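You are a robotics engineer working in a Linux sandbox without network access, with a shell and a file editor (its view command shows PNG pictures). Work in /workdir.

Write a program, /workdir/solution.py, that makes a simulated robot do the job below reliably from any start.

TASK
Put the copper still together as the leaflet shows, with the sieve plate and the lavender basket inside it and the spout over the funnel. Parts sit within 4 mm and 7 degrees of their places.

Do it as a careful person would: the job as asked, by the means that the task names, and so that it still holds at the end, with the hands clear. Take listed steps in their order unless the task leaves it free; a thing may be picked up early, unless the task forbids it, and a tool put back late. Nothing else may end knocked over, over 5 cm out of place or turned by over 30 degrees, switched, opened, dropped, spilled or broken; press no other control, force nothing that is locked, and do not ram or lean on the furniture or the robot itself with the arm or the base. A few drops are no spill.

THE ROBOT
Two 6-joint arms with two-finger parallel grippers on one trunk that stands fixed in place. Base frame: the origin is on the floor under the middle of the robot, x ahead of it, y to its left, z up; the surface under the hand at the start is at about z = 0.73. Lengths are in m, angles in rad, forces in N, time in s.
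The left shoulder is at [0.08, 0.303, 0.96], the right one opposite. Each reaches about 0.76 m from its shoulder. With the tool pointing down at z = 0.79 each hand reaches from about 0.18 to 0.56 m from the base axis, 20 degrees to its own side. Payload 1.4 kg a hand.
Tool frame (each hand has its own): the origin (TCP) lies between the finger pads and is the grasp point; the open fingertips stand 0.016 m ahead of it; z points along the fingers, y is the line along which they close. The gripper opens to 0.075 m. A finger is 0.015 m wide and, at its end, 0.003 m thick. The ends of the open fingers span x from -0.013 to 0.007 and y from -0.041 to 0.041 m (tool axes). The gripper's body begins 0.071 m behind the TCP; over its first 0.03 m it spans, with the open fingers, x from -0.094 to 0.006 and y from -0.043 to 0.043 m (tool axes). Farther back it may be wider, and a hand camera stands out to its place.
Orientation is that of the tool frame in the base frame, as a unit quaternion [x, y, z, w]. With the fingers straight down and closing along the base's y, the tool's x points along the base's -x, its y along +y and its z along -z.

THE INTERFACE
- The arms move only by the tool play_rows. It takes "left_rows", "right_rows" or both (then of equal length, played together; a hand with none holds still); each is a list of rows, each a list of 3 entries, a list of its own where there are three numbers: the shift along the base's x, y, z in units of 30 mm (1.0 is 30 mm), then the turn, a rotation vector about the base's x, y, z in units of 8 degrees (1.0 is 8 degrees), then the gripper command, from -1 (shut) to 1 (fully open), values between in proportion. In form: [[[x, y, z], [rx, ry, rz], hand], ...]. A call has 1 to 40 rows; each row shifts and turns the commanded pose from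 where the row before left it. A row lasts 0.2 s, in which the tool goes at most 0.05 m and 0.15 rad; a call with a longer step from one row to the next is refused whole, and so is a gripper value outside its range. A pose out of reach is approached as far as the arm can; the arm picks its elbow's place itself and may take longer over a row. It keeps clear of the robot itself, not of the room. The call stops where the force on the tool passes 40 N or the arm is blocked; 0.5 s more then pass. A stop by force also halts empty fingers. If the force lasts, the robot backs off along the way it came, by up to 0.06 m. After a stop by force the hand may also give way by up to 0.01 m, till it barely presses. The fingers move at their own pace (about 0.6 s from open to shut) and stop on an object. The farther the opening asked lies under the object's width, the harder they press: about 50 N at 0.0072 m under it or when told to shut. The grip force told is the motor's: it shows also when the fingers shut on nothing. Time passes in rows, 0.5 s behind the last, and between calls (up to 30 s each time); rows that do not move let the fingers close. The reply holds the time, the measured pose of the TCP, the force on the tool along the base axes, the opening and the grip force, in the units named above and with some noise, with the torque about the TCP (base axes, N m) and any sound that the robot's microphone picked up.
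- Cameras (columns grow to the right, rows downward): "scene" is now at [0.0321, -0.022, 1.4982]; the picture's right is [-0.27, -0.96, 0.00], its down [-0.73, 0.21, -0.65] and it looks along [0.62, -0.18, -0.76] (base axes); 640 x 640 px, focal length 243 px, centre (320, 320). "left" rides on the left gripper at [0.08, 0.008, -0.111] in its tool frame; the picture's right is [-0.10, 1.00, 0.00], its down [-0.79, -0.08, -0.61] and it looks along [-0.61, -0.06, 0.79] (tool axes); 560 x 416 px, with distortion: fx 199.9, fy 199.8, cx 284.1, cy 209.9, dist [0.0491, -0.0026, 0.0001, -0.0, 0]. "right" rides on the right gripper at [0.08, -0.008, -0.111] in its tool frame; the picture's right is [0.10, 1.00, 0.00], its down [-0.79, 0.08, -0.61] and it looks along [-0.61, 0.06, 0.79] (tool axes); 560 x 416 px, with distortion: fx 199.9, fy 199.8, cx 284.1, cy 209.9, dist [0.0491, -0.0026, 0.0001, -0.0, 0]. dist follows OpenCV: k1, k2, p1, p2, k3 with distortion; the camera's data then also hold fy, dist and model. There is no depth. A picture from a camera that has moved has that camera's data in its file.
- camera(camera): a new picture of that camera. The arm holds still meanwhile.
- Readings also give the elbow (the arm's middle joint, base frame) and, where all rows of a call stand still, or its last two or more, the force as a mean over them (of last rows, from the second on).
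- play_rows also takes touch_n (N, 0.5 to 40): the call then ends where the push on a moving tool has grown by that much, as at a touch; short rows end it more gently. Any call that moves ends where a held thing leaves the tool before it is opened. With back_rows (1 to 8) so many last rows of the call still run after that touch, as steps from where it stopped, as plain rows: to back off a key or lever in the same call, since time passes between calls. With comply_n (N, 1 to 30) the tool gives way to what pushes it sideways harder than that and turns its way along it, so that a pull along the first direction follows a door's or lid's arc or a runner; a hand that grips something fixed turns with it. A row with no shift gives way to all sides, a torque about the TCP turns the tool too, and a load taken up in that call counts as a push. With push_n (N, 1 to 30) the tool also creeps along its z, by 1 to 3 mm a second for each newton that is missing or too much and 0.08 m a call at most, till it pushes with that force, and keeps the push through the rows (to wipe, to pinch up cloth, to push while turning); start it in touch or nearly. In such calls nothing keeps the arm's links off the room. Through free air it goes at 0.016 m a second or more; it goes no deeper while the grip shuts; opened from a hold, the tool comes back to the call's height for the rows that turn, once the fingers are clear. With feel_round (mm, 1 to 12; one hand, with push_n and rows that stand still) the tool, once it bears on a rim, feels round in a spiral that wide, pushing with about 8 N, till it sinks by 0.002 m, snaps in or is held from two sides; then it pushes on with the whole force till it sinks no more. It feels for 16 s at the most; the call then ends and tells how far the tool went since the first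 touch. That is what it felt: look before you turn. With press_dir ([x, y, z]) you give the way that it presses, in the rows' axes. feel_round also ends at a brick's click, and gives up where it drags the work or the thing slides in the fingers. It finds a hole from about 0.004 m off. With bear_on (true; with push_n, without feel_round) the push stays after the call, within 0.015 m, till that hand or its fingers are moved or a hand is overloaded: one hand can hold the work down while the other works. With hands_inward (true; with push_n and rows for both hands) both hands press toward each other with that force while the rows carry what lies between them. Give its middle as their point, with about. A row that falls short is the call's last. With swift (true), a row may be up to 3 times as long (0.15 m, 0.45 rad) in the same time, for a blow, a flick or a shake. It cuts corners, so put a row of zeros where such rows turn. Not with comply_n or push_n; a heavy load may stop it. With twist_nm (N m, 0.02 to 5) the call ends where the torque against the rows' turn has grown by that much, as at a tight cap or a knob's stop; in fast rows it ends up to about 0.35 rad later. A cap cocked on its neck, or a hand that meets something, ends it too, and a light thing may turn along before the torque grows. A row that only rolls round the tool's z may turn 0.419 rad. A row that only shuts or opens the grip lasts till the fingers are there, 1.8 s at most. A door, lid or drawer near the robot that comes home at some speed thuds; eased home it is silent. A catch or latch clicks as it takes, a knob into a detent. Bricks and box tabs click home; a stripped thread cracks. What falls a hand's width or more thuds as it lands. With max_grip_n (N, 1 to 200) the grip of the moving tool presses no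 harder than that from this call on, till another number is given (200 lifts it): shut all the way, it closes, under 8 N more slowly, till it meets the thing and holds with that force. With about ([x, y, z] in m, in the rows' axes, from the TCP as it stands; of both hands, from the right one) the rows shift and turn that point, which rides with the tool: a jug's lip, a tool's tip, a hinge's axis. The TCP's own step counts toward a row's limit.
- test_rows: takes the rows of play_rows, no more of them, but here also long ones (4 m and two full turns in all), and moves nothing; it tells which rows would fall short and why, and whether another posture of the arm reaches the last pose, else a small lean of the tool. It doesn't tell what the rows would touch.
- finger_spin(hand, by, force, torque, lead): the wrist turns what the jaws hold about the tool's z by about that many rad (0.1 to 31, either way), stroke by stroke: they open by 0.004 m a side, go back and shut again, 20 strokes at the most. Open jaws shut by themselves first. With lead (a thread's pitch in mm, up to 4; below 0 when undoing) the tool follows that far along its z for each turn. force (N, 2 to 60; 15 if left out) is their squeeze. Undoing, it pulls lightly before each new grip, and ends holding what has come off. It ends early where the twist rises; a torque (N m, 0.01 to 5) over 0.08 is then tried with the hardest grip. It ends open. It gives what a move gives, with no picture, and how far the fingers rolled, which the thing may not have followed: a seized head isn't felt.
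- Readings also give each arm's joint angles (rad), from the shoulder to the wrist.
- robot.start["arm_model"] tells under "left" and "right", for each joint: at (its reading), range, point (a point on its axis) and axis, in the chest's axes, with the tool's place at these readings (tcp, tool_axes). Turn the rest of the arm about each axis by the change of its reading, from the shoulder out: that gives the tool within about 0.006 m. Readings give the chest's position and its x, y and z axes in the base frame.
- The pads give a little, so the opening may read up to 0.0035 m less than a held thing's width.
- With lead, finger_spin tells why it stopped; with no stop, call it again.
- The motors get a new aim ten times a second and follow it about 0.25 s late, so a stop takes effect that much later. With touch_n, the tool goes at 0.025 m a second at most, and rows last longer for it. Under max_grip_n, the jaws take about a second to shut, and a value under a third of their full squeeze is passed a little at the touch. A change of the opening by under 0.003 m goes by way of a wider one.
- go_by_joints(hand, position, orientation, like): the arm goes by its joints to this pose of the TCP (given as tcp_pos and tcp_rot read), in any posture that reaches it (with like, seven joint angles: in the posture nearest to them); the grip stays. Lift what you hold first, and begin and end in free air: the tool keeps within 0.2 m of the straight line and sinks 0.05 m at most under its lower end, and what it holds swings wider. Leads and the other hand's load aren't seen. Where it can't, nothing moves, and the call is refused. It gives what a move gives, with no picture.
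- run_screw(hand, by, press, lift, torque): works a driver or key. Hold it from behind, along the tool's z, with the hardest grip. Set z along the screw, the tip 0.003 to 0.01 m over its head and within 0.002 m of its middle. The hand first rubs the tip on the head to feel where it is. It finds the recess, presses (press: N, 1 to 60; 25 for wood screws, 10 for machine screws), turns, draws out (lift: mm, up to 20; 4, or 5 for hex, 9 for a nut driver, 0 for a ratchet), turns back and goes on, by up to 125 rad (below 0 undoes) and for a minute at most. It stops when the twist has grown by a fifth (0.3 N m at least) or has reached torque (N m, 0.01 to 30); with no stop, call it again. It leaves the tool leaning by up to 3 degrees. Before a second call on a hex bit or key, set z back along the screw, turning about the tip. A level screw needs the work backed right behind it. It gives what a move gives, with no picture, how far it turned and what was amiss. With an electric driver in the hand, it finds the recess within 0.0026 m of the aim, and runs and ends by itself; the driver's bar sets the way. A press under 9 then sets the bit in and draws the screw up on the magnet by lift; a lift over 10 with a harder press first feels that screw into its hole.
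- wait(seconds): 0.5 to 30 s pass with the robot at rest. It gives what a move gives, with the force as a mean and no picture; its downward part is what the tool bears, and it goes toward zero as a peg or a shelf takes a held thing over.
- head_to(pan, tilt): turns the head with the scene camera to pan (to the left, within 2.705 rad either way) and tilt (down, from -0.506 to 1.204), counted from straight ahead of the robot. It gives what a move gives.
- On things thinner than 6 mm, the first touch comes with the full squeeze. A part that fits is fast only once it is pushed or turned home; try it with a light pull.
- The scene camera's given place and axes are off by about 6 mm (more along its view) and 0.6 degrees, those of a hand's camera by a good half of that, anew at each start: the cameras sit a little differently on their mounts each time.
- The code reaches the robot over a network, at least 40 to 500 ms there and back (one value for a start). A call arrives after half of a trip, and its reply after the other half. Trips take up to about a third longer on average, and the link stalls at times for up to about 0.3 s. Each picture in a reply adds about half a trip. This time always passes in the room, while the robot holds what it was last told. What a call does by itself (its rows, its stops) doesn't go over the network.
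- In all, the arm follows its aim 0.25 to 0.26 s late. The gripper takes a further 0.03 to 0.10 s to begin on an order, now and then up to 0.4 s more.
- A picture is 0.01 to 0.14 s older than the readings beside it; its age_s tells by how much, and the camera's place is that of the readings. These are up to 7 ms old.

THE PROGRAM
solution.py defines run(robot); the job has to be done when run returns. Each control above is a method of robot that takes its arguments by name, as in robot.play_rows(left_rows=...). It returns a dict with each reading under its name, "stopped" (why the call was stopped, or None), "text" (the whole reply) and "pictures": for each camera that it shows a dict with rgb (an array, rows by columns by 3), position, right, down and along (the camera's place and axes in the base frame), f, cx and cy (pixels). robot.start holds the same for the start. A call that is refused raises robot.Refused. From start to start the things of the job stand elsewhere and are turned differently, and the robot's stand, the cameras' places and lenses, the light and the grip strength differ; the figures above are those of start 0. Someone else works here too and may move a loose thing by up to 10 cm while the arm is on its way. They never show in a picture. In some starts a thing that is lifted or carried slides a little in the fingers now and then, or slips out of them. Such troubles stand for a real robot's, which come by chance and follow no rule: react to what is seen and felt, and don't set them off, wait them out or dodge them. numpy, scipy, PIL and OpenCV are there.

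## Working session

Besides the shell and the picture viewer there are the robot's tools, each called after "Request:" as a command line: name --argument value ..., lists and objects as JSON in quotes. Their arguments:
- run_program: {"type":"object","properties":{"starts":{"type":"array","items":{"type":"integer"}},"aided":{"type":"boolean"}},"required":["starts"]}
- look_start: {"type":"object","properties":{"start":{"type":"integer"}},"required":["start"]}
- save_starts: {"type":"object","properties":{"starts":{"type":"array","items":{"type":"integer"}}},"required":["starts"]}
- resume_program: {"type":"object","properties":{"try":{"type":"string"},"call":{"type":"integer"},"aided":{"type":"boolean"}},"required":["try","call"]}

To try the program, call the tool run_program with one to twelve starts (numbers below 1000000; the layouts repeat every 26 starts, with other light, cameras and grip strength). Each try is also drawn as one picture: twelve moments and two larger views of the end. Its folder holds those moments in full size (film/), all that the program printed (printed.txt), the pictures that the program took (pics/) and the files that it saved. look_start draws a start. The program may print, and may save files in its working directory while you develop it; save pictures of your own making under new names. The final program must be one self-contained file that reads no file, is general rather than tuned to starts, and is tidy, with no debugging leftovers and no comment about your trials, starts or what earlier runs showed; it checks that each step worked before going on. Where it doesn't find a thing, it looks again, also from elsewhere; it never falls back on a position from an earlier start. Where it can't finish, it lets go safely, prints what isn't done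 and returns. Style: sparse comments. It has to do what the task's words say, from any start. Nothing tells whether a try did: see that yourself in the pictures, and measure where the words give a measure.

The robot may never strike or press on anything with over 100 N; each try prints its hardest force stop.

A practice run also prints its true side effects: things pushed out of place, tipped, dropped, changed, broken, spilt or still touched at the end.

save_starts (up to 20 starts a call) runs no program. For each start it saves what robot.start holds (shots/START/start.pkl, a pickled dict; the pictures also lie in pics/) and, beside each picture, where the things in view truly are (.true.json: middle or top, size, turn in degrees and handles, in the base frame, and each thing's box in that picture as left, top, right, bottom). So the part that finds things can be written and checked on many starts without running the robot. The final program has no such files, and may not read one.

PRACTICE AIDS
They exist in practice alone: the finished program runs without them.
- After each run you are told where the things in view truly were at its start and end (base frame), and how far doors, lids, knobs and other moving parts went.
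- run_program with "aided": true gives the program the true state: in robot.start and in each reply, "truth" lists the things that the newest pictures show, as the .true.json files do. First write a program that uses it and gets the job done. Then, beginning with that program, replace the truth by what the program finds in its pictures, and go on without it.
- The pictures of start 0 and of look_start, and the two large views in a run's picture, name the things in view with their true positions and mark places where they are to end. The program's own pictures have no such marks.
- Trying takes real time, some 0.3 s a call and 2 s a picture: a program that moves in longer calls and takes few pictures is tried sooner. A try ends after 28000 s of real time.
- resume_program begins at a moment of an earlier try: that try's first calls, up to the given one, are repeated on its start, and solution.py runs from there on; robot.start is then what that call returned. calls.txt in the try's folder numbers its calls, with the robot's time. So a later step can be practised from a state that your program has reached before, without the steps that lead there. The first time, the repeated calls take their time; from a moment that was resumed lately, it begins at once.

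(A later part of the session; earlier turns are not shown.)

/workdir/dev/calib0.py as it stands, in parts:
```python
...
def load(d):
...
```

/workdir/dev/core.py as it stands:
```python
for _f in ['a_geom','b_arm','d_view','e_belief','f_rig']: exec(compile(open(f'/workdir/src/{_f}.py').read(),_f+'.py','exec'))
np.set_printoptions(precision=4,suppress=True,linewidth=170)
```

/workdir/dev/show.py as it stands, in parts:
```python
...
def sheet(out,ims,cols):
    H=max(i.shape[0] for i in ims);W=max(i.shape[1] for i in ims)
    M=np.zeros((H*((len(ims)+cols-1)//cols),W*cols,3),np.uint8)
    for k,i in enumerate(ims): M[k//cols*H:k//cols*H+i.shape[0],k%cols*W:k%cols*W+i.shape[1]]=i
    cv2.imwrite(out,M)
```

Request:
run_program --starts '[3,8,23]' --aided true

```text
start 3: the program ran to its end; ended at 45 s after 31 calls; force stops 0; side effects: none; picture: runs/011_start3/film.png
truly, at the start (base frame, m): still base middle [0.455, -0.068, 0.741], turned -5.0 degrees; spirit burner middle [0.611, 0.26, 0.745], turned -83.0 degrees; stove ring middle [0.308, 0.45, 0.754], turned -176.0 degrees; copper boiler middle [0.639, 0.45, 0.765], turned -94.0 degrees; sieve plate middle [0.346, 0.069, 0.743], turned 0.0 degrees; copper column middle [0.274, 0.12, 0.756], turned 60.0 degrees; lavender basket middle [0.6, 0.05, 0.749], turned -150.0 degrees; onion helmet middle [0.556, 0.122, 0.758], turned -171.0 degrees; square pillar middle [0.33, -0.19, 0.773], turned -90.0 degrees; blue receiving flask middle [0.627, -0.27, 0.747], turned -94.0 degrees; porcelain funnel middle [0.33, -0.25, 0.749], turned -90.0 degrees; cooling bucket middle [0.449, -0.305, 0.781], turned -112.0 degrees; cooling coil middle [0.304, -0.394, 0.775], turned 9.0 degrees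; swan neck middle [0.547, -0.26, 0.782], turned -90.0 degrees; thermometer middle [0.37, -0.413, 0.745], turned 150.0 degrees; cooler board middle [0.435, -0.26, 0.766], turned -90.0 degrees
truly, at the end (base frame, m): still base middle [0.455, -0.068, 0.741], turned -5.0 degrees; spirit burner middle [0.611, 0.26, 0.745], turned -83.0 degrees; stove ring middle [0.308, 0.45, 0.754], turned -176.0 degrees; copper boiler middle [0.639, 0.45, 0.765], turned -94.0 degrees; sieve plate middle [0.346, 0.069, 0.743], turned 0.0 degrees; copper column middle [0.274, 0.12, 0.756], turned 60.0 degrees; lavender basket middle [0.6, 0.05, 0.749], turned -150.0 degrees; onion helmet middle [0.556, 0.122, 0.758], turned -171.0 degrees; square pillar middle [0.33, -0.19, 0.773], turned -90.0 degrees; blue receiving flask middle [0.627, -0.27, 0.747], turned -94.0 degrees; porcelain funnel middle [0.33, -0.25, 0.749], turned -90.0 degrees; cooling bucket middle [0.449, -0.305, 0.781], turned -112.0 degrees; cooling coil middle [0.304, -0.394, 0.775], turned 9.0 degrees; swan neck middle [0.547, -0.26, 0.782], turned -90.0 degrees; thermometer middle [0.37, -0.413, 0.745], turned 150.0 degrees; boiler board middle [0.435, 0.31, 0.736], turned -90.0 degrees

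start 8: the program ran to its end; ended at 43 s after 31 calls; force stops 0; side effects: none; picture: runs/011_start8/film.png
truly, at the start (base frame, m): still base middle [0.541, -0.326, 0.741], turned 76.0 degrees; spirit burner middle [0.41, -0.039, 0.758], turned -66.0 degrees; stove ring middle [0.559, 0.098, 0.754], turned -74.0 degrees; copper boiler middle [0.577, 0.012, 0.773], turned -90.0 degrees; sieve plate middle [0.348, -0.024, 0.755], turned 99.0 degrees; copper column middle [0.715, 0.044, 0.756], turned 95.0 degrees; lavender basket middle [0.44, 0.094, 0.749], turned 76.0 degrees; onion helmet middle [0.354, -0.192, 0.758], turned -74.0 degrees; square pillar middle [0.38, -0.54, 0.773], turned -90.0 degrees; blue receiving flask middle [0.388, -0.297, 0.754], turned -38.0 degrees; porcelain funnel middle [0.324, -0.481, 0.745], turned 27.0 degrees; cooling bucket middle [0.459, -0.645, 0.781], turned -173.0 degrees; cooling coil middle [0.36, -0.408, 0.769], turned -157.0 degrees; swan neck middle [0.597, -0.609, 0.782], turned -90.0 degrees; thermometer middle [0.483, -0.726, 0.745], turned -60.0 degrees; cooler board middle [0.485, -0.61, 0.766], turned -90.0 degrees
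truly, at the end (base frame, m): still base middle [0.541, -0.326, 0.741], turned 76.0 degrees; spirit burner middle [0.41, -0.039, 0.758], turned -66.0 degrees; stove ring middle [0.559, 0.098, 0.754], turned -74.0 degrees; copper boiler middle [0.577, 0.012, 0.773], turned -90.0 degrees; sieve plate middle [0.348, -0.024, 0.755], turned 99.0 degrees; copper column middle [0.715, 0.044, 0.756], turned 95.0 degrees; lavender basket middle [0.44, 0.094, 0.749], turned 76.0 degrees; onion helmet middle [0.354, -0.192, 0.758], turned -74.0 degrees; square pillar middle [0.38, -0.54, 0.773], turned -90.0 degrees; blue receiving flask middle [0.388, -0.297, 0.754], turned -38.0 degrees; porcelain funnel middle [0.324, -0.481, 0.745], turned 27.0 degrees; cooling bucket middle [0.459, -0.645, 0.781], turned -173.0 degrees; cooling coil middle [0.36, -0.408, 0.769], turned -157.0 degrees; swan neck middle [0.597, -0.609, 0.782], turned -90.0 degrees; thermometer middle [0.483, -0.726, 0.745], turned -60.0 degrees

start 23: the program ran to its end; ended at 44 s after 31 calls; force stops 0; side effects: none; picture: runs/011_start23/film.png
truly, at the start (base frame, m): still base middle [0.314, -0.129, 0.741], turned 3.0 degrees; spirit burner middle [0.265, 0.042, 0.746], turned 172.0 degrees; stove ring middle [0.397, 0.303, 0.754], turned -162.0 degrees; copper boiler middle [0.427, 0.212, 0.773], turned -90.0 degrees; sieve plate middle [0.206, 0.033, 0.743], turned -30.0 degrees; copper column middle [0.491, -0.017, 0.756], turned 72.0 degrees; lavender basket middle [0.483, 0.292, 0.749], turned -119.0 degrees; onion helmet middle [0.255, 0.329, 0.758], turned 67.0 degrees; square pillar middle [0.23, -0.351, 0.773], turned -91.0 degrees; blue receiving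 flask middle [0.411, -0.571, 0.747], turned 166.0 degrees; porcelain funnel middle [0.31, -0.286, 0.745], turned 72.0 degrees; cooling bucket middle [0.308, -0.529, 0.781], turned -99.0 degrees; cooling coil middle [0.196, -0.515, 0.785], turned -145.0 degrees; swan neck middle [0.445, -0.425, 0.782], turned -91.0 degrees; thermometer middle [0.241, -0.279, 0.745], turned -35.0 degrees; cooler board middle [0.333, -0.423, 0.766], turned -91.0 degrees
truly, at the end (base frame, m): still base middle [0.314, -0.129, 0.741], turned 3.0 degrees; spirit burner middle [0.265, 0.042, 0.746], turned 172.0 degrees; stove ring middle [0.397, 0.303, 0.754], turned -162.0 degrees; copper boiler middle [0.427, 0.212, 0.773], turned -90.0 degrees; sieve plate middle [0.206, 0.033, 0.743], turned -30.0 degrees; copper column middle [0.491, -0.017, 0.756], turned 72.0 degrees; lavender basket middle [0.483, 0.292, 0.749], turned -119.0 degrees; onion helmet middle [0.255, 0.329, 0.758], turned 67.0 degrees; square pillar middle [0.23, -0.351, 0.773], turned -91.0 degrees; blue receiving flask middle [0.411, -0.571, 0.747], turned 166.0 degrees; porcelain funnel middle [0.31, -0.286, 0.745], turned 72.0 degrees; cooling bucket middle [0.308, -0.529, 0.781], turned -99.0 degrees; cooling coil middle [0.196, -0.515, 0.785], turned -145.0 degrees; swan neck middle [0.445, -0.425, 0.782], turned -91.0 degrees; thermometer middle [0.241, -0.279, 0.745], turned -35.0 degrees; cooler board middle [0.333, -0.423, 0.766], turned -91.0 degrees
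```

```bash
cd /workdir; cat runs/011_start*/printed.txt; cat > dev/mont2.py <<'E'
import sys,pickle
from show import *
L=pickle.load(open(f'/workdir/runs/{sys.argv[1]}/log.pkl','rb'))
ims=[]
for e in L[:-1]:
    im=e['pic']['rgb'][...,::-1]
    ims.append(cv2.resize(im[130:510,64:576],(448,333),interpolation=cv2.INTER_AREA) if e['cam']=='scene' else cv2.resize(im[::-1,::-1],(448,333),interpolation=cv2.INTER_AREA))
sheet('/workdir/pics/a.png',[ims[i] for i in map(int,sys.argv[2:])] if sys.argv[2:] else ims,3)
E
cd dev; python mont2.py 011_start23 0 1 3 5 6 7 9 10 12
```

```text
(no output)
```

View /workdir/pics/a.png

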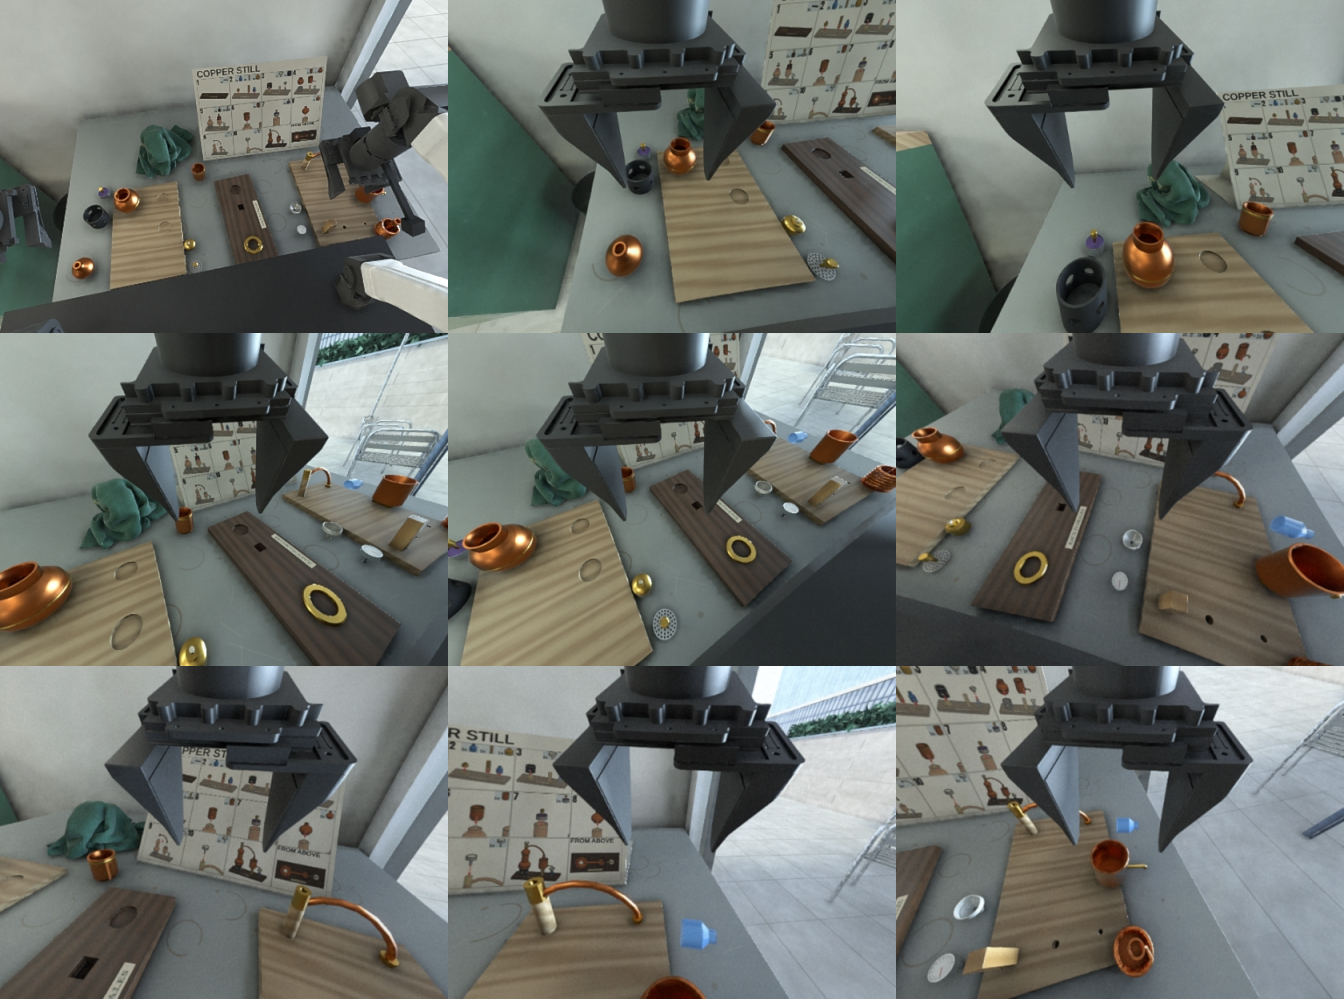

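Request:
run_program --starts '[0,1,2,4,5,6,7,9,10,11,12,13]' --aided true

```text
start 0: the program ran to its end; ended at 55 s after 31 calls; force stops 0; side effects: none; picture: runs/012_start0/film.png
truly, at the start (base frame, m): still base middle [0.547, -0.224, 0.741], turned -89.0 degrees; spirit burner middle [0.412, -0.117, 0.746], turned -32.0 degrees; stove ring middle [0.446, 0.219, 0.754], turned -94.0 degrees; copper boiler middle [0.575, 0.1, 0.773], turned -95.0 degrees; sieve plate middle [0.398, -0.047, 0.751], turned 150.0 degrees; copper column middle [0.469, 0.005, 0.764], turned -95.0 degrees; lavender basket middle [0.371, -0.203, 0.749], turned -60.0 degrees; onion helmet middle [0.566, -0.004, 0.766], turned -95.0 degrees; square pillar middle [0.37, -0.443, 0.773], turned -87.0 degrees; blue receiving flask middle [0.343, -0.655, 0.754], turned -134.0 degrees; porcelain funnel middle [0.654, -0.378, 0.745], turned 126.0 degrees; cooling bucket middle [0.518, -0.496, 0.781], turned -166.0 degrees; cooling coil middle [0.465, -0.638, 0.769], turned 104.0 degrees; swan neck middle [0.591, -0.499, 0.782], turned -87.0 degrees; thermometer middle [0.348, -0.301, 0.745], turned -158.0 degrees; boiler board middle [0.479, 0.056, 0.736], turned -95.0 degrees
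truly, at the end (base frame, m): still base middle [0.547, -0.224, 0.741], turned -89.0 degrees; spirit burner middle [0.412, -0.117, 0.746], turned -32.0 degrees; stove ring middle [0.446, 0.219, 0.754], turned -94.0 degrees; copper boiler middle [0.575, 0.1, 0.773], turned -95.0 degrees; sieve plate middle [0.398, -0.047, 0.751], turned 150.0 degrees; copper column middle [0.469, 0.005, 0.764], turned -95.0 degrees; lavender basket middle [0.371, -0.203, 0.749], turned -60.0 degrees; onion helmet middle [0.566, -0.004, 0.766], turned -95.0 degrees; square pillar middle [0.37, -0.443, 0.773], turned -87.0 degrees; blue receiving flask middle [0.343, -0.655, 0.754], turned -134.0 degrees; porcelain funnel middle [0.654, -0.378, 0.745], turned 126.0 degrees; cooling bucket middle [0.518, -0.496, 0.781], turned -166.0 degrees; cooling coil middle [0.465, -0.638, 0.769], turned 104.0 degrees; swan neck middle [0.591, -0.499, 0.782], turned -87.0 degrees; thermometer middle [0.348, -0.301, 0.745], turned -158.0 degrees; cooler board middle [0.479, -0.506, 0.766], turned -87.0 degrees

start 1: the program ran to its end; ended at 59 s after 31 calls; force stops 0; side effects: none; picture: runs/012_start1/film.png
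truly, at the start (base frame, m): still base middle [0.498, -0.313, 0.741], turned -91.0 degrees; spirit burner middle [0.45, 0.12, 0.746], turned 97.0 degrees; stove ring middle [0.53, 0.113, 0.754], turned 12.0 degrees; copper boiler middle [0.596, 0.015, 0.773], turned -90.0 degrees; sieve plate middle [0.417, 0.042, 0.755], turned 102.0 degrees; copper column middle [0.499, -0.089, 0.764], turned -90.0 degrees; lavender basket middle [0.381, 0.113, 0.749], turned 75.0 degrees; onion helmet middle [0.329, -0.217, 0.758], turned 23.0 degrees; square pillar middle [0.375, -0.556, 0.773], turned -92.0 degrees; blue receiving flask middle [0.487, -0.597, 0.77], turned -144.0 degrees; porcelain funnel middle [0.373, -0.616, 0.749], turned -92.0 degrees; cooling bucket middle [0.474, -0.706, 0.781], turned -69.0 degrees; cooling coil middle [0.378, -0.341, 0.769], turned 124.0 degrees; swan neck middle [0.589, -0.632, 0.782], turned -92.0 degrees; thermometer middle [0.382, -0.479, 0.745], turned 15.0 degrees; boiler board middle [0.504, -0.037, 0.736], turned -90.0 degrees
truly, at the end (base frame, m): still base middle [0.498, -0.313, 0.741], turned -91.0 degrees; spirit burner middle [0.45, 0.12, 0.746], turned 97.0 degrees; stove ring middle [0.53, 0.113, 0.754], turned 12.0 degrees; copper boiler middle [0.596, 0.015, 0.773], turned -90.0 degrees; sieve plate middle [0.417, 0.042, 0.755], turned 102.0 degrees; copper column middle [0.499, -0.089, 0.764], turned -90.0 degrees; lavender basket middle [0.381, 0.113, 0.749], turned 75.0 degrees; onion helmet middle [0.329, -0.217, 0.758], turned 23.0 degrees; square pillar middle [0.375, -0.556, 0.773], turned -92.0 degrees; blue receiving flask middle [0.487, -0.597, 0.77], turned -144.0 degrees; porcelain funnel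 middle [0.373, -0.616, 0.749], turned -92.0 degrees; cooling bucket middle [0.474, -0.706, 0.781], turned -69.0 degrees; cooling coil middle [0.378, -0.341, 0.769], turned 124.0 degrees; swan neck middle [0.589, -0.632, 0.782], turned -92.0 degrees; thermometer middle [0.382, -0.479, 0.745], turned 15.0 degrees

start 2: the program ran to its end; ended at 43 s after 31 calls; force stops 0; side effects: none; picture: runs/012_start2/film.png
truly, at the start (base frame, m): still base middle [0.462, -0.161, 0.741], turned -89.0 degrees; spirit burner middle [0.355, 0.092, 0.758], turned -150.0 degrees; stove ring middle [0.352, 0.264, 0.754], turned 59.0 degrees; copper boiler middle [0.539, 0.29, 0.765], turned 81.0 degrees; sieve plate middle [0.298, 0.036, 0.755], turned 27.0 degrees; copper column middle [0.602, -0.031, 0.756], turned 115.0 degrees; lavender basket middle [0.36, -0.175, 0.749], turned 139.0 degrees; onion helmet middle [0.489, 0.062, 0.766], turned -95.0 degrees; square pillar middle [0.33, -0.39, 0.773], turned -90.0 degrees; blue receiving flask middle [0.323, -0.273, 0.754], turned 104.0 degrees; porcelain funnel middle [0.595, -0.512, 0.745], turned 21.0 degrees; cooling bucket middle [0.404, -0.506, 0.781], turned 93.0 degrees; cooling coil middle [0.592, -0.334, 0.775], turned -87.0 degrees; swan neck middle [0.547, -0.46, 0.782], turned -90.0 degrees; thermometer middle [0.29, -0.352, 0.745], turned -3.0 degrees; boiler board middle [0.401, 0.122, 0.736], turned -95.0 degrees
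truly, at the end (base frame, m): still base middle [0.462, -0.161, 0.741], turned -89.0 degrees; spirit burner middle [0.355, 0.092, 0.758], turned -150.0 degrees; stove ring middle [0.352, 0.264, 0.754], turned 59.0 degrees; copper boiler middle [0.539, 0.29, 0.765], turned 81.0 degrees; sieve plate middle [0.298, 0.036, 0.755], turned 27.0 degrees; copper column middle [0.602, -0.031, 0.756], turned 115.0 degrees; lavender basket middle [0.36, -0.175, 0.749], turned 139.0 degrees; onion helmet middle [0.489, 0.062, 0.766], turned -95.0 degrees; square pillar middle [0.33, -0.39, 0.773], turned -90.0 degrees; blue receiving flask middle [0.323, -0.273, 0.754], turned 104.0 degrees; porcelain funnel middle [0.595, -0.512, 0.745], turned 21.0 degrees; cooling bucket middle [0.404, -0.506, 0.781], turned 93.0 degrees; cooling coil middle [0.592, -0.334, 0.775], turned -87.0 degrees; swan neck middle [0.547, -0.46, 0.782], turned -90.0 degrees; thermometer middle [0.29, -0.352, 0.745], turned -3.0 degrees; cooler board middle [0.435, -0.46, 0.766], turned -90.0 degrees

start 4: the program ran to its end; ended at 50 s after 31 calls; force stops 0; side effects: none; picture: runs/012_start4/film.png
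truly, at the start (base frame, m): still base middle [0.474, -0.093, 0.741], turned -26.0 degrees; spirit burner middle [0.346, 0.217, 0.758], turned 6.0 degrees; stove ring middle [0.516, 0.304, 0.754], turned 50.0 degrees; copper boiler middle [0.621, 0.29, 0.768], turned 36.0 degrees; sieve plate middle [0.352, 0.307, 0.743], turned -147.0 degrees; copper column middle [0.48, 0.108, 0.764], turned -90.0 degrees; lavender basket middle [0.465, 0.196, 0.761], turned 75.0 degrees; onion helmet middle [0.577, 0.108, 0.766], turned -90.0 degrees; square pillar middle [0.381, -0.338, 0.773], turned -92.0 degrees; blue receiving flask middle [0.356, -0.56, 0.754], turned -163.0 degrees; porcelain funnel middle [0.581, -0.258, 0.745], turned -158.0 degrees; cooling bucket middle [0.455, -0.472, 0.781], turned -126.0 degrees; cooling coil middle [0.445, -0.263, 0.769], turned 0.0 degrees; swan neck middle [0.595, -0.417, 0.782], turned -92.0 degrees; thermometer middle [0.334, -0.245, 0.745], turned -117.0 degrees; cooler board middle [0.483, -0.413, 0.766], turned -92.0 degrees
truly, at the end (base frame, m): still base middle [0.474, -0.093, 0.741], turned -26.0 degrees; spirit burner middle [0.346, 0.217, 0.758], turned 6.0 degrees; stove ring middle [0.516, 0.304, 0.754], turned 50.0 degrees; copper boiler middle [0.621, 0.29, 0.768], turned 36.0 degrees; sieve plate middle [0.352, 0.307, 0.743], turned -147.0 degrees; copper column middle [0.48, 0.108, 0.764], turned -90.0 degrees; lavender basket middle [0.465, 0.196, 0.761], turned 75.0 degrees; onion helmet middle [0.577, 0.108, 0.766], turned -90.0 degrees; square pillar middle [0.381, -0.338, 0.773], turned -92.0 degrees; blue receiving flask middle [0.356, -0.56, 0.754], turned -163.0 degrees; porcelain funnel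 middle [0.581, -0.258, 0.745], turned -158.0 degrees; cooling bucket middle [0.455, -0.472, 0.781], turned -126.0 degrees; cooling coil middle [0.445, -0.263, 0.769], turned 0.0 degrees; swan neck middle [0.595, -0.417, 0.782], turned -92.0 degrees; thermometer middle [0.334, -0.245, 0.745], turned -117.0 degrees; cooler board middle [0.483, -0.413, 0.766], turned -92.0 degrees

start 5: the program ran to its end; ended at 50 s after 31 calls; force stops 0; side effects: none; picture: runs/012_start5/film.png
truly, at the start (base frame, m): still base middle [0.515, -0.225, 0.741], turned -90.0 degrees; spirit burner middle [0.474, 0.001, 0.756], turned -108.0 degrees; stove ring middle [0.355, 0.203, 0.754], turned -116.0 degrees; copper boiler middle [0.564, 0.104, 0.773], turned -91.0 degrees; sieve plate middle [0.489, 0.134, 0.755], turned -170.0 degrees; copper column middle [0.662, 0.208, 0.756], turned -131.0 degrees; lavender basket middle [0.612, -0.025, 0.761], turned -156.0 degrees; onion helmet middle [0.447, 0.221, 0.758], turned 82.0 degrees; square pillar middle [0.376, -0.44, 0.773], turned -90.0 degrees; blue receiving flask middle [0.472, -0.646, 0.754], turned 140.0 degrees; porcelain funnel middle [0.658, -0.215, 0.745], turned 31.0 degrees; cooling bucket middle [0.375, -0.242, 0.765], turned 172.0 degrees; cooling coil middle [0.446, -0.454, 0.785], turned -111.0 degrees; thermometer middle [0.367, -0.319, 0.745], turned -38.0 degrees; cooler board middle [0.482, -0.51, 0.766], turned -90.0 degrees; boiler board middle [0.471, 0.053, 0.736], turned -91.0 degrees
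truly, at the end (base frame, m): still base middle [0.515, -0.225, 0.741], turned -90.0 degrees; spirit burner middle [0.474, 0.001, 0.756], turned -108.0 degrees; stove ring middle [0.355, 0.203, 0.754], turned -116.0 degrees; copper boiler middle [0.564, 0.104, 0.773], turned -91.0 degrees; sieve plate middle [0.489, 0.134, 0.755], turned -170.0 degrees; copper column middle [0.662, 0.208, 0.756], turned -131.0 degrees; lavender basket middle [0.612, -0.025, 0.761], turned -156.0 degrees; onion helmet middle [0.447, 0.221, 0.758], turned 82.0 degrees; square pillar middle [0.376, -0.44, 0.773], turned -90.0 degrees; blue receiving flask middle [0.472, -0.646, 0.754], turned 140.0 degrees; porcelain funnel middle [0.658, -0.215, 0.745], turned 31.0 degrees; cooling bucket middle [0.375, -0.242, 0.765], turned 172.0 degrees; cooling coil middle [0.446, -0.454, 0.785], turned -111.0 degrees; swan neck middle [0.594, -0.509, 0.782], turned -90.0 degrees; thermometer middle [0.367, -0.319, 0.745], turned -38.0 degrees; cooler board middle [0.482, -0.51, 0.766], turned -90.0 degrees

start 6: the program ran to its end; ended at 42 s after 31 calls; force stops 0; side effects: none; picture: runs/012_start6/film.png
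truly, at the start (base frame, m): still base middle [0.415, -0.125, 0.741], turned -90.0 degrees; spirit burner middle [0.391, 0.127, 0.758], turned 166.0 degrees; stove ring middle [0.308, 0.165, 0.766], turned 167.0 degrees; copper boiler middle [0.587, 0.258, 0.765], turned -67.0 degrees; sieve plate middle [0.314, 0.003, 0.743], turned 119.0 degrees; copper column middle [0.528, -0.026, 0.756], turned 10.0 degrees; lavender basket middle [0.334, 0.287, 0.749], turned -166.0 degrees; onion helmet middle [0.477, 0.108, 0.766], turned -90.0 degrees; square pillar middle [0.28, -0.34, 0.773], turned -90.0 degrees; blue receiving flask middle [0.391, -0.335, 0.77], turned -78.0 degrees; porcelain funnel middle [0.558, -0.488, 0.745], turned 22.0 degrees; cooling bucket middle [0.376, -0.547, 0.767], turned -159.0 degrees; cooling coil middle [0.296, -0.222, 0.769], turned -41.0 degrees; swan neck middle [0.497, -0.41, 0.782], turned -90.0 degrees; thermometer middle [0.23, -0.358, 0.745], turned -56.0 degrees; boiler board middle [0.385, 0.16, 0.736], turned -90.0 degrees
truly, at the end (base frame, m): still base middle [0.415, -0.125, 0.741], turned -90.0 degrees; spirit burner middle [0.391, 0.127, 0.758], turned 166.0 degrees; stove ring middle [0.308, 0.165, 0.766], turned 167.0 degrees; copper boiler middle [0.587, 0.258, 0.765], turned -67.0 degrees; sieve plate middle [0.314, 0.003, 0.743], turned 119.0 degrees; copper column middle [0.528, -0.026, 0.756], turned 10.0 degrees; lavender basket middle [0.334, 0.287, 0.749], turned -166.0 degrees; onion helmet middle [0.477, 0.108, 0.766], turned -90.0 degrees; square pillar middle [0.28, -0.34, 0.773], turned -90.0 degrees; blue receiving flask middle [0.391, -0.335, 0.77], turned -78.0 degrees; cooling bucket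 middle [0.376, -0.547, 0.767], turned -159.0 degrees; cooling coil middle [0.296, -0.222, 0.769], turned -41.0 degrees; swan neck middle [0.497, -0.41, 0.782], turned -90.0 degrees; thermometer middle [0.23, -0.358, 0.745], turned -56.0 degrees; cooler board middle [0.385, -0.41, 0.766], turned -90.0 degrees; boiler board middle [0.385, 0.16, 0.736], turned -90.0 degrees

start 7: the program ran to its end; ended at 51 s after 31 calls; force stops 0; side effects: none; picture: runs/012_start7/film.png
truly, at the start (base frame, m): still base middle [0.532, -0.161, 0.741], turned -84.0 degrees; spirit burner middle [0.469, 0.234, 0.758], turned 89.0 degrees; stove ring middle [0.394, 0.292, 0.76], turned 83.0 degrees; copper boiler middle [0.575, 0.197, 0.773], turned -96.0 degrees; sieve plate middle [0.341, -0.012, 0.743], turned -131.0 degrees; copper column middle [0.603, 0.333, 0.756], turned 17.0 degrees; lavender basket middle [0.382, 0.203, 0.761], turned 111.0 degrees; onion helmet middle [0.564, 0.094, 0.766], turned -96.0 degrees; square pillar middle [0.37, -0.37, 0.773], turned -89.0 degrees; blue receiving flask middle [0.357, -0.232, 0.754], turned 94.0 degrees; porcelain funnel middle [0.418, -0.225, 0.745], turned -61.0 degrees; cooling bucket middle [0.446, -0.553, 0.768], turned 120.0 degrees; cooling coil middle [0.335, -0.567, 0.769], turned -3.0 degrees; swan neck middle [0.589, -0.434, 0.782], turned -89.0 degrees; thermometer middle [0.645, -0.264, 0.745], turned 179.0 degrees; cooler board middle [0.477, -0.438, 0.766], turned -89.0 degrees
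truly, at the end (base frame, m): still base middle [0.532, -0.161, 0.741], turned -84.0 degrees; spirit burner middle [0.469, 0.234, 0.758], turned 89.0 degrees; stove ring middle [0.394, 0.292, 0.76], turned 83.0 degrees; copper boiler middle [0.575, 0.197, 0.773], turned -96.0 degrees; sieve plate middle [0.341, -0.012, 0.743], turned -131.0 degrees; copper column middle [0.603, 0.333, 0.756], turned 17.0 degrees; lavender basket middle [0.382, 0.203, 0.761], turned 111.0 degrees; onion helmet middle [0.564, 0.094, 0.766], turned -96.0 degrees; square pillar middle [0.37, -0.37, 0.773], turned -89.0 degrees; blue receiving flask middle [0.357, -0.232, 0.754], turned 94.0 degrees; porcelain funnel middle [0.418, -0.225, 0.745], turned -61.0 degrees; cooling bucket middle [0.446, -0.553, 0.768], turned 120.0 degrees; cooling coil middle [0.335, -0.567, 0.769], turned -3.0 degrees; swan neck middle [0.589, -0.434, 0.782], turned -89.0 degrees; thermometer middle [0.645, -0.264, 0.745], turned 179.0 degrees; cooler board middle [0.477, -0.438, 0.766], turned -89.0 degrees

start 9: the program ran to its end; ended at 49 s after 31 calls; force stops 0; side effects: none; picture: runs/012_start9/film.png
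truly, at the start (base frame, m): still base middle [0.388, -0.035, 0.741], turned -27.0 degrees; spirit burner middle [0.314, 0.401, 0.742], turned -160.0 degrees; stove ring middle [0.349, 0.231, 0.766], turned -85.0 degrees; copper boiler middle [0.477, 0.312, 0.773], turned -90.0 degrees; sieve plate middle [0.52, 0.149, 0.751], turned 155.0 degrees; copper column middle [0.517, 0.402, 0.756], turned 73.0 degrees; lavender basket middle [0.489, 0.228, 0.761], turned 114.0 degrees; onion helmet middle [0.44, 0.139, 0.76], turned -37.0 degrees; square pillar middle [0.28, -0.24, 0.773], turned -90.0 degrees; blue receiving flask middle [0.366, -0.224, 0.77], turned -87.0 degrees; porcelain funnel middle [0.353, -0.458, 0.745], turned -39.0 degrees; cooling bucket middle [0.289, -0.335, 0.781], turned -7.0 degrees; cooling coil middle [0.417, -0.341, 0.785], turned 12.0 degrees; swan neck middle [0.497, -0.31, 0.782], turned -90.0 degrees; thermometer middle [0.46, -0.433, 0.745], turned 16.0 degrees; cooler board middle [0.385, -0.31, 0.766], turned -90.0 degrees
truly, at the end (base frame, m): still base middle [0.388, -0.035, 0.741], turned -27.0 degrees; spirit burner middle [0.314, 0.401, 0.742], turned -160.0 degrees; stove ring middle [0.349, 0.231, 0.766], turned -85.0 degrees; copper boiler middle [0.477, 0.312, 0.773], turned -90.0 degrees; sieve plate middle [0.52, 0.149, 0.751], turned 155.0 degrees; copper column middle [0.517, 0.402, 0.756], turned 73.0 degrees; lavender basket middle [0.489, 0.228, 0.761], turned 114.0 degrees; onion helmet middle [0.44, 0.139, 0.76], turned -37.0 degrees; square pillar middle [0.28, -0.24, 0.773], turned -90.0 degrees; blue receiving flask middle [0.366, -0.224, 0.77], turned -87.0 degrees; porcelain funnel middle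 [0.353, -0.458, 0.745], turned -39.0 degrees; cooling bucket middle [0.289, -0.335, 0.781], turned -7.0 degrees; cooling coil middle [0.417, -0.341, 0.785], turned 12.0 degrees; swan neck middle [0.497, -0.31, 0.782], turned -90.0 degrees; thermometer middle [0.46, -0.433, 0.745], turned 16.0 degrees; cooler board middle [0.385, -0.31, 0.766], turned -90.0 degrees

start 10: the program ran to its end; ended at 56 s after 31 calls; force stops 0; side effects: none; picture: runs/012_start10/film.png
truly, at the start (base frame, m): still base middle [0.465, -0.275, 0.741], turned -90.0 degrees; spirit burner middle [0.344, -0.133, 0.746], turned 70.0 degrees; stove ring middle [0.421, 0.157, 0.754], turned 60.0 degrees; copper boiler middle [0.635, 0.164, 0.765], turned -67.0 degrees; sieve plate middle [0.387, 0.013, 0.755], turned 139.0 degrees; copper column middle [0.312, -0.23, 0.756], turned -10.0 degrees; lavender basket middle [0.337, 0.148, 0.749], turned 30.0 degrees; onion helmet middle [0.527, -0.042, 0.766], turned -90.0 degrees; square pillar middle [0.33, -0.49, 0.773], turned -90.0 degrees; blue receiving flask middle [0.34, -0.594, 0.77], turned 175.0 degrees; porcelain funnel middle [0.594, -0.488, 0.745], turned -170.0 degrees; cooling bucket middle [0.342, -0.355, 0.765], turned 115.0 degrees; cooling coil middle [0.587, -0.29, 0.769], turned -111.0 degrees; swan neck middle [0.547, -0.56, 0.782], turned -90.0 degrees; thermometer middle [0.476, -0.454, 0.745], turned 145.0 degrees; boiler board middle [0.435, 0.01, 0.736], turned -90.0 degrees
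truly, at the end (base frame, m): still base middle [0.465, -0.275, 0.741], turned -90.0 degrees; spirit burner middle [0.344, -0.133, 0.746], turned 70.0 degrees; stove ring middle [0.421, 0.157, 0.754], turned 60.0 degrees; copper boiler middle [0.635, 0.164, 0.765], turned -67.0 degrees; sieve plate middle [0.387, 0.013, 0.755], turned 139.0 degrees; copper column middle [0.312, -0.23, 0.756], turned -10.0 degrees; lavender basket middle [0.337, 0.148, 0.749], turned 30.0 degrees; onion helmet middle [0.527, -0.042, 0.766], turned -90.0 degrees; square pillar middle [0.33, -0.49, 0.773], turned -90.0 degrees; blue receiving flask middle [0.34, -0.594, 0.77], turned 175.0 degrees; porcelain funnel middle [0.594, -0.488, 0.745], turned -170.0 degrees; cooling bucket middle [0.342, -0.355, 0.765], turned 115.0 degrees; cooling coil middle [0.587, -0.29, 0.769], turned -111.0 degrees; swan neck middle [0.547, -0.56, 0.782], turned -90.0 degrees; thermometer middle [0.476, -0.454, 0.745], turned 145.0 degrees; cooler board middle [0.435, -0.56, 0.766], turned -90.0 degrees

start 11: the program ran to its end; ended at 46 s after 31 calls; force stops 0; side effects: none; picture: runs/012_start11/film.png
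truly, at the start (base frame, m): still base middle [0.422, 0.018, 0.741], turned 76.0 degrees; spirit burner middle [0.27, 0.181, 0.746], turned -169.0 degrees; stove ring middle [0.231, 0.263, 0.766], turned -133.0 degrees; copper boiler middle [0.427, 0.362, 0.773], turned -90.0 degrees; sieve plate middle [0.222, 0.014, 0.743], turned -29.0 degrees; copper column middle [0.325, 0.452, 0.756], turned -102.0 degrees; lavender basket middle [0.485, 0.441, 0.749], turned -165.0 degrees; onion helmet middle [0.197, 0.125, 0.758], turned 152.0 degrees; square pillar middle [0.246, -0.192, 0.773], turned -92.0 degrees; blue receiving flask middle [0.21, -0.353, 0.77], turned 97.0 degrees; porcelain funnel middle [0.182, -0.261, 0.745], turned 92.0 degrees; cooling bucket middle [0.363, -0.329, 0.781], turned -177.0 degrees; cooling coil middle [0.306, -0.242, 0.785], turned 134.0 degrees; swan neck middle [0.46, -0.27, 0.782], turned -92.0 degrees; thermometer middle [0.201, -0.103, 0.745], turned 121.0 degrees; boiler board middle [0.335, 0.31, 0.736], turned -90.0 degrees
truly, at the end (base frame, m): still base middle [0.422, 0.018, 0.741], turned 76.0 degrees; spirit burner middle [0.27, 0.181, 0.746], turned -169.0 degrees; stove ring middle [0.231, 0.263, 0.766], turned -133.0 degrees; copper boiler middle [0.427, 0.362, 0.773], turned -90.0 degrees; sieve plate middle [0.222, 0.014, 0.743], turned -29.0 degrees; copper column middle [0.325, 0.452, 0.756], turned -102.0 degrees; lavender basket middle [0.485, 0.441, 0.749], turned -165.0 degrees; onion helmet middle [0.197, 0.125, 0.758], turned 152.0 degrees; square pillar middle [0.246, -0.192, 0.773], turned -92.0 degrees; blue receiving flask middle [0.21, -0.353, 0.77], turned 97.0 degrees; porcelain funnel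 middle [0.182, -0.261, 0.745], turned 92.0 degrees; cooling bucket middle [0.363, -0.329, 0.781], turned -177.0 degrees; cooling coil middle [0.306, -0.242, 0.785], turned 134.0 degrees; swan neck middle [0.46, -0.27, 0.782], turned -92.0 degrees; thermometer middle [0.201, -0.103, 0.745], turned 121.0 degrees; boiler board middle [0.335, 0.31, 0.736], turned -90.0 degrees

start 12: the program ran to its end; ended at 52 s after 31 calls; force stops 0; side effects: none; picture: runs/012_start12/film.png
truly, at the start (base frame, m): still base middle [0.517, -0.292, 0.741], turned -94.0 degrees; spirit burner middle [0.363, 0.065, 0.758], turned -2.0 degrees; stove ring middle [0.516, 0.13, 0.761], turned -5.0 degrees; copper boiler middle [0.416, 0.162, 0.765], turned -77.0 degrees; sieve plate middle [0.338, -0.065, 0.755], turned -34.0 degrees; copper column middle [0.305, 0.165, 0.756], turned -150.0 degrees; lavender basket middle [0.52, 0.053, 0.759], turned 89.0 degrees; onion helmet middle [0.343, -0.217, 0.758], turned 117.0 degrees; square pillar middle [0.33, -0.49, 0.773], turned -90.0 degrees; blue receiving flask middle [0.292, -0.315, 0.754], turned 16.0 degrees; porcelain funnel middle [0.604, -0.658, 0.745], turned 82.0 degrees; cooling bucket middle [0.474, -0.718, 0.751], turned 20.0 degrees; cooling coil middle [0.353, -0.419, 0.769], turned -113.0 degrees; swan neck middle [0.547, -0.559, 0.782], turned -90.0 degrees; thermometer middle [0.278, -0.421, 0.745], turned 47.0 degrees; cooler board middle [0.435, -0.56, 0.766], turned -90.0 degrees
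truly, at the end (base frame, m): still base middle [0.517, -0.292, 0.741], turned -94.0 degrees; spirit burner middle [0.363, 0.065, 0.758], turned -2.0 degrees; stove ring middle [0.516, 0.13, 0.761], turned -5.0 degrees; copper boiler middle [0.416, 0.162, 0.765], turned -77.0 degrees; sieve plate middle [0.338, -0.065, 0.755], turned -34.0 degrees; copper column middle [0.305, 0.165, 0.756], turned -150.0 degrees; lavender basket middle [0.52, 0.053, 0.759], turned 89.0 degrees; onion helmet middle [0.343, -0.217, 0.758], turned 117.0 degrees; square pillar middle [0.33, -0.49, 0.773], turned -90.0 degrees; blue receiving flask middle [0.292, -0.315, 0.754], turned 16.0 degrees; porcelain funnel middle [0.604, -0.658, 0.745], turned 82.0 degrees; cooling bucket middle [0.474, -0.718, 0.751], turned 20.0 degrees; cooling coil middle [0.353, -0.419, 0.769], turned -113.0 degrees; swan neck middle [0.547, -0.559, 0.782], turned -90.0 degrees; thermometer middle [0.278, -0.421, 0.745], turned 47.0 degrees; cooler board middle [0.435, -0.56, 0.766], turned -90.0 degrees

start 13: the program ran to its end; ended at 47 s after 31 calls; force stops 0; side effects: none; picture: runs/012_start13/film.png
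truly, at the start (base frame, m): still base middle [0.45, -0.02, 0.741], turned 162.0 degrees; spirit burner middle [0.387, 0.263, 0.758], turned 173.0 degrees; stove ring middle [0.404, 0.475, 0.754], turned 55.0 degrees; copper boiler middle [0.527, 0.362, 0.773], turned -90.0 degrees; sieve plate middle [0.567, 0.14, 0.743], turned -66.0 degrees; copper column middle [0.299, 0.156, 0.756], turned 98.0 degrees; lavender basket middle [0.482, 0.161, 0.749], turned -128.0 degrees; onion helmet middle [0.512, 0.472, 0.758], turned -175.0 degrees; square pillar middle [0.33, -0.19, 0.773], turned -90.0 degrees; blue receiving flask middle [0.626, -0.238, 0.747], turned -95.0 degrees; porcelain funnel middle [0.33, -0.25, 0.749], turned -90.0 degrees; cooling bucket middle [0.483, -0.423, 0.751], turned 22.0 degrees; cooling coil middle [0.483, -0.192, 0.785], turned 153.0 degrees; swan neck middle [0.547, -0.26, 0.782], turned -90.0 degrees; thermometer middle [0.341, -0.385, 0.745], turned 7.0 degrees; boiler board middle [0.435, 0.31, 0.736], turned -90.0 degrees
truly, at the end (base frame, m): still base middle [0.45, -0.02, 0.741], turned 162.0 degrees; spirit burner middle [0.387, 0.263, 0.758], turned 173.0 degrees; stove ring middle [0.404, 0.475, 0.754], turned 55.0 degrees; copper boiler middle [0.527, 0.362, 0.773], turned -90.0 degrees; sieve plate middle [0.567, 0.14, 0.743], turned -66.0 degrees; copper column middle [0.299, 0.156, 0.756], turned 98.0 degrees; lavender basket middle [0.482, 0.161, 0.749], turned -128.0 degrees; onion helmet middle [0.512, 0.472, 0.758], turned -175.0 degrees; square pillar middle [0.33, -0.19, 0.773], turned -90.0 degrees; blue receiving flask middle [0.626, -0.238, 0.747], turned -95.0 degrees; porcelain funnel middle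 [0.33, -0.25, 0.749], turned -90.0 degrees; cooling bucket middle [0.483, -0.423, 0.751], turned 22.0 degrees; cooling coil middle [0.483, -0.192, 0.785], turned 153.0 degrees; swan neck middle [0.547, -0.26, 0.782], turned -90.0 degrees; thermometer middle [0.341, -0.385, 0.745], turned 7.0 degrees; boiler board middle [0.435, 0.31, 0.736], turned -90.0 degrees
```

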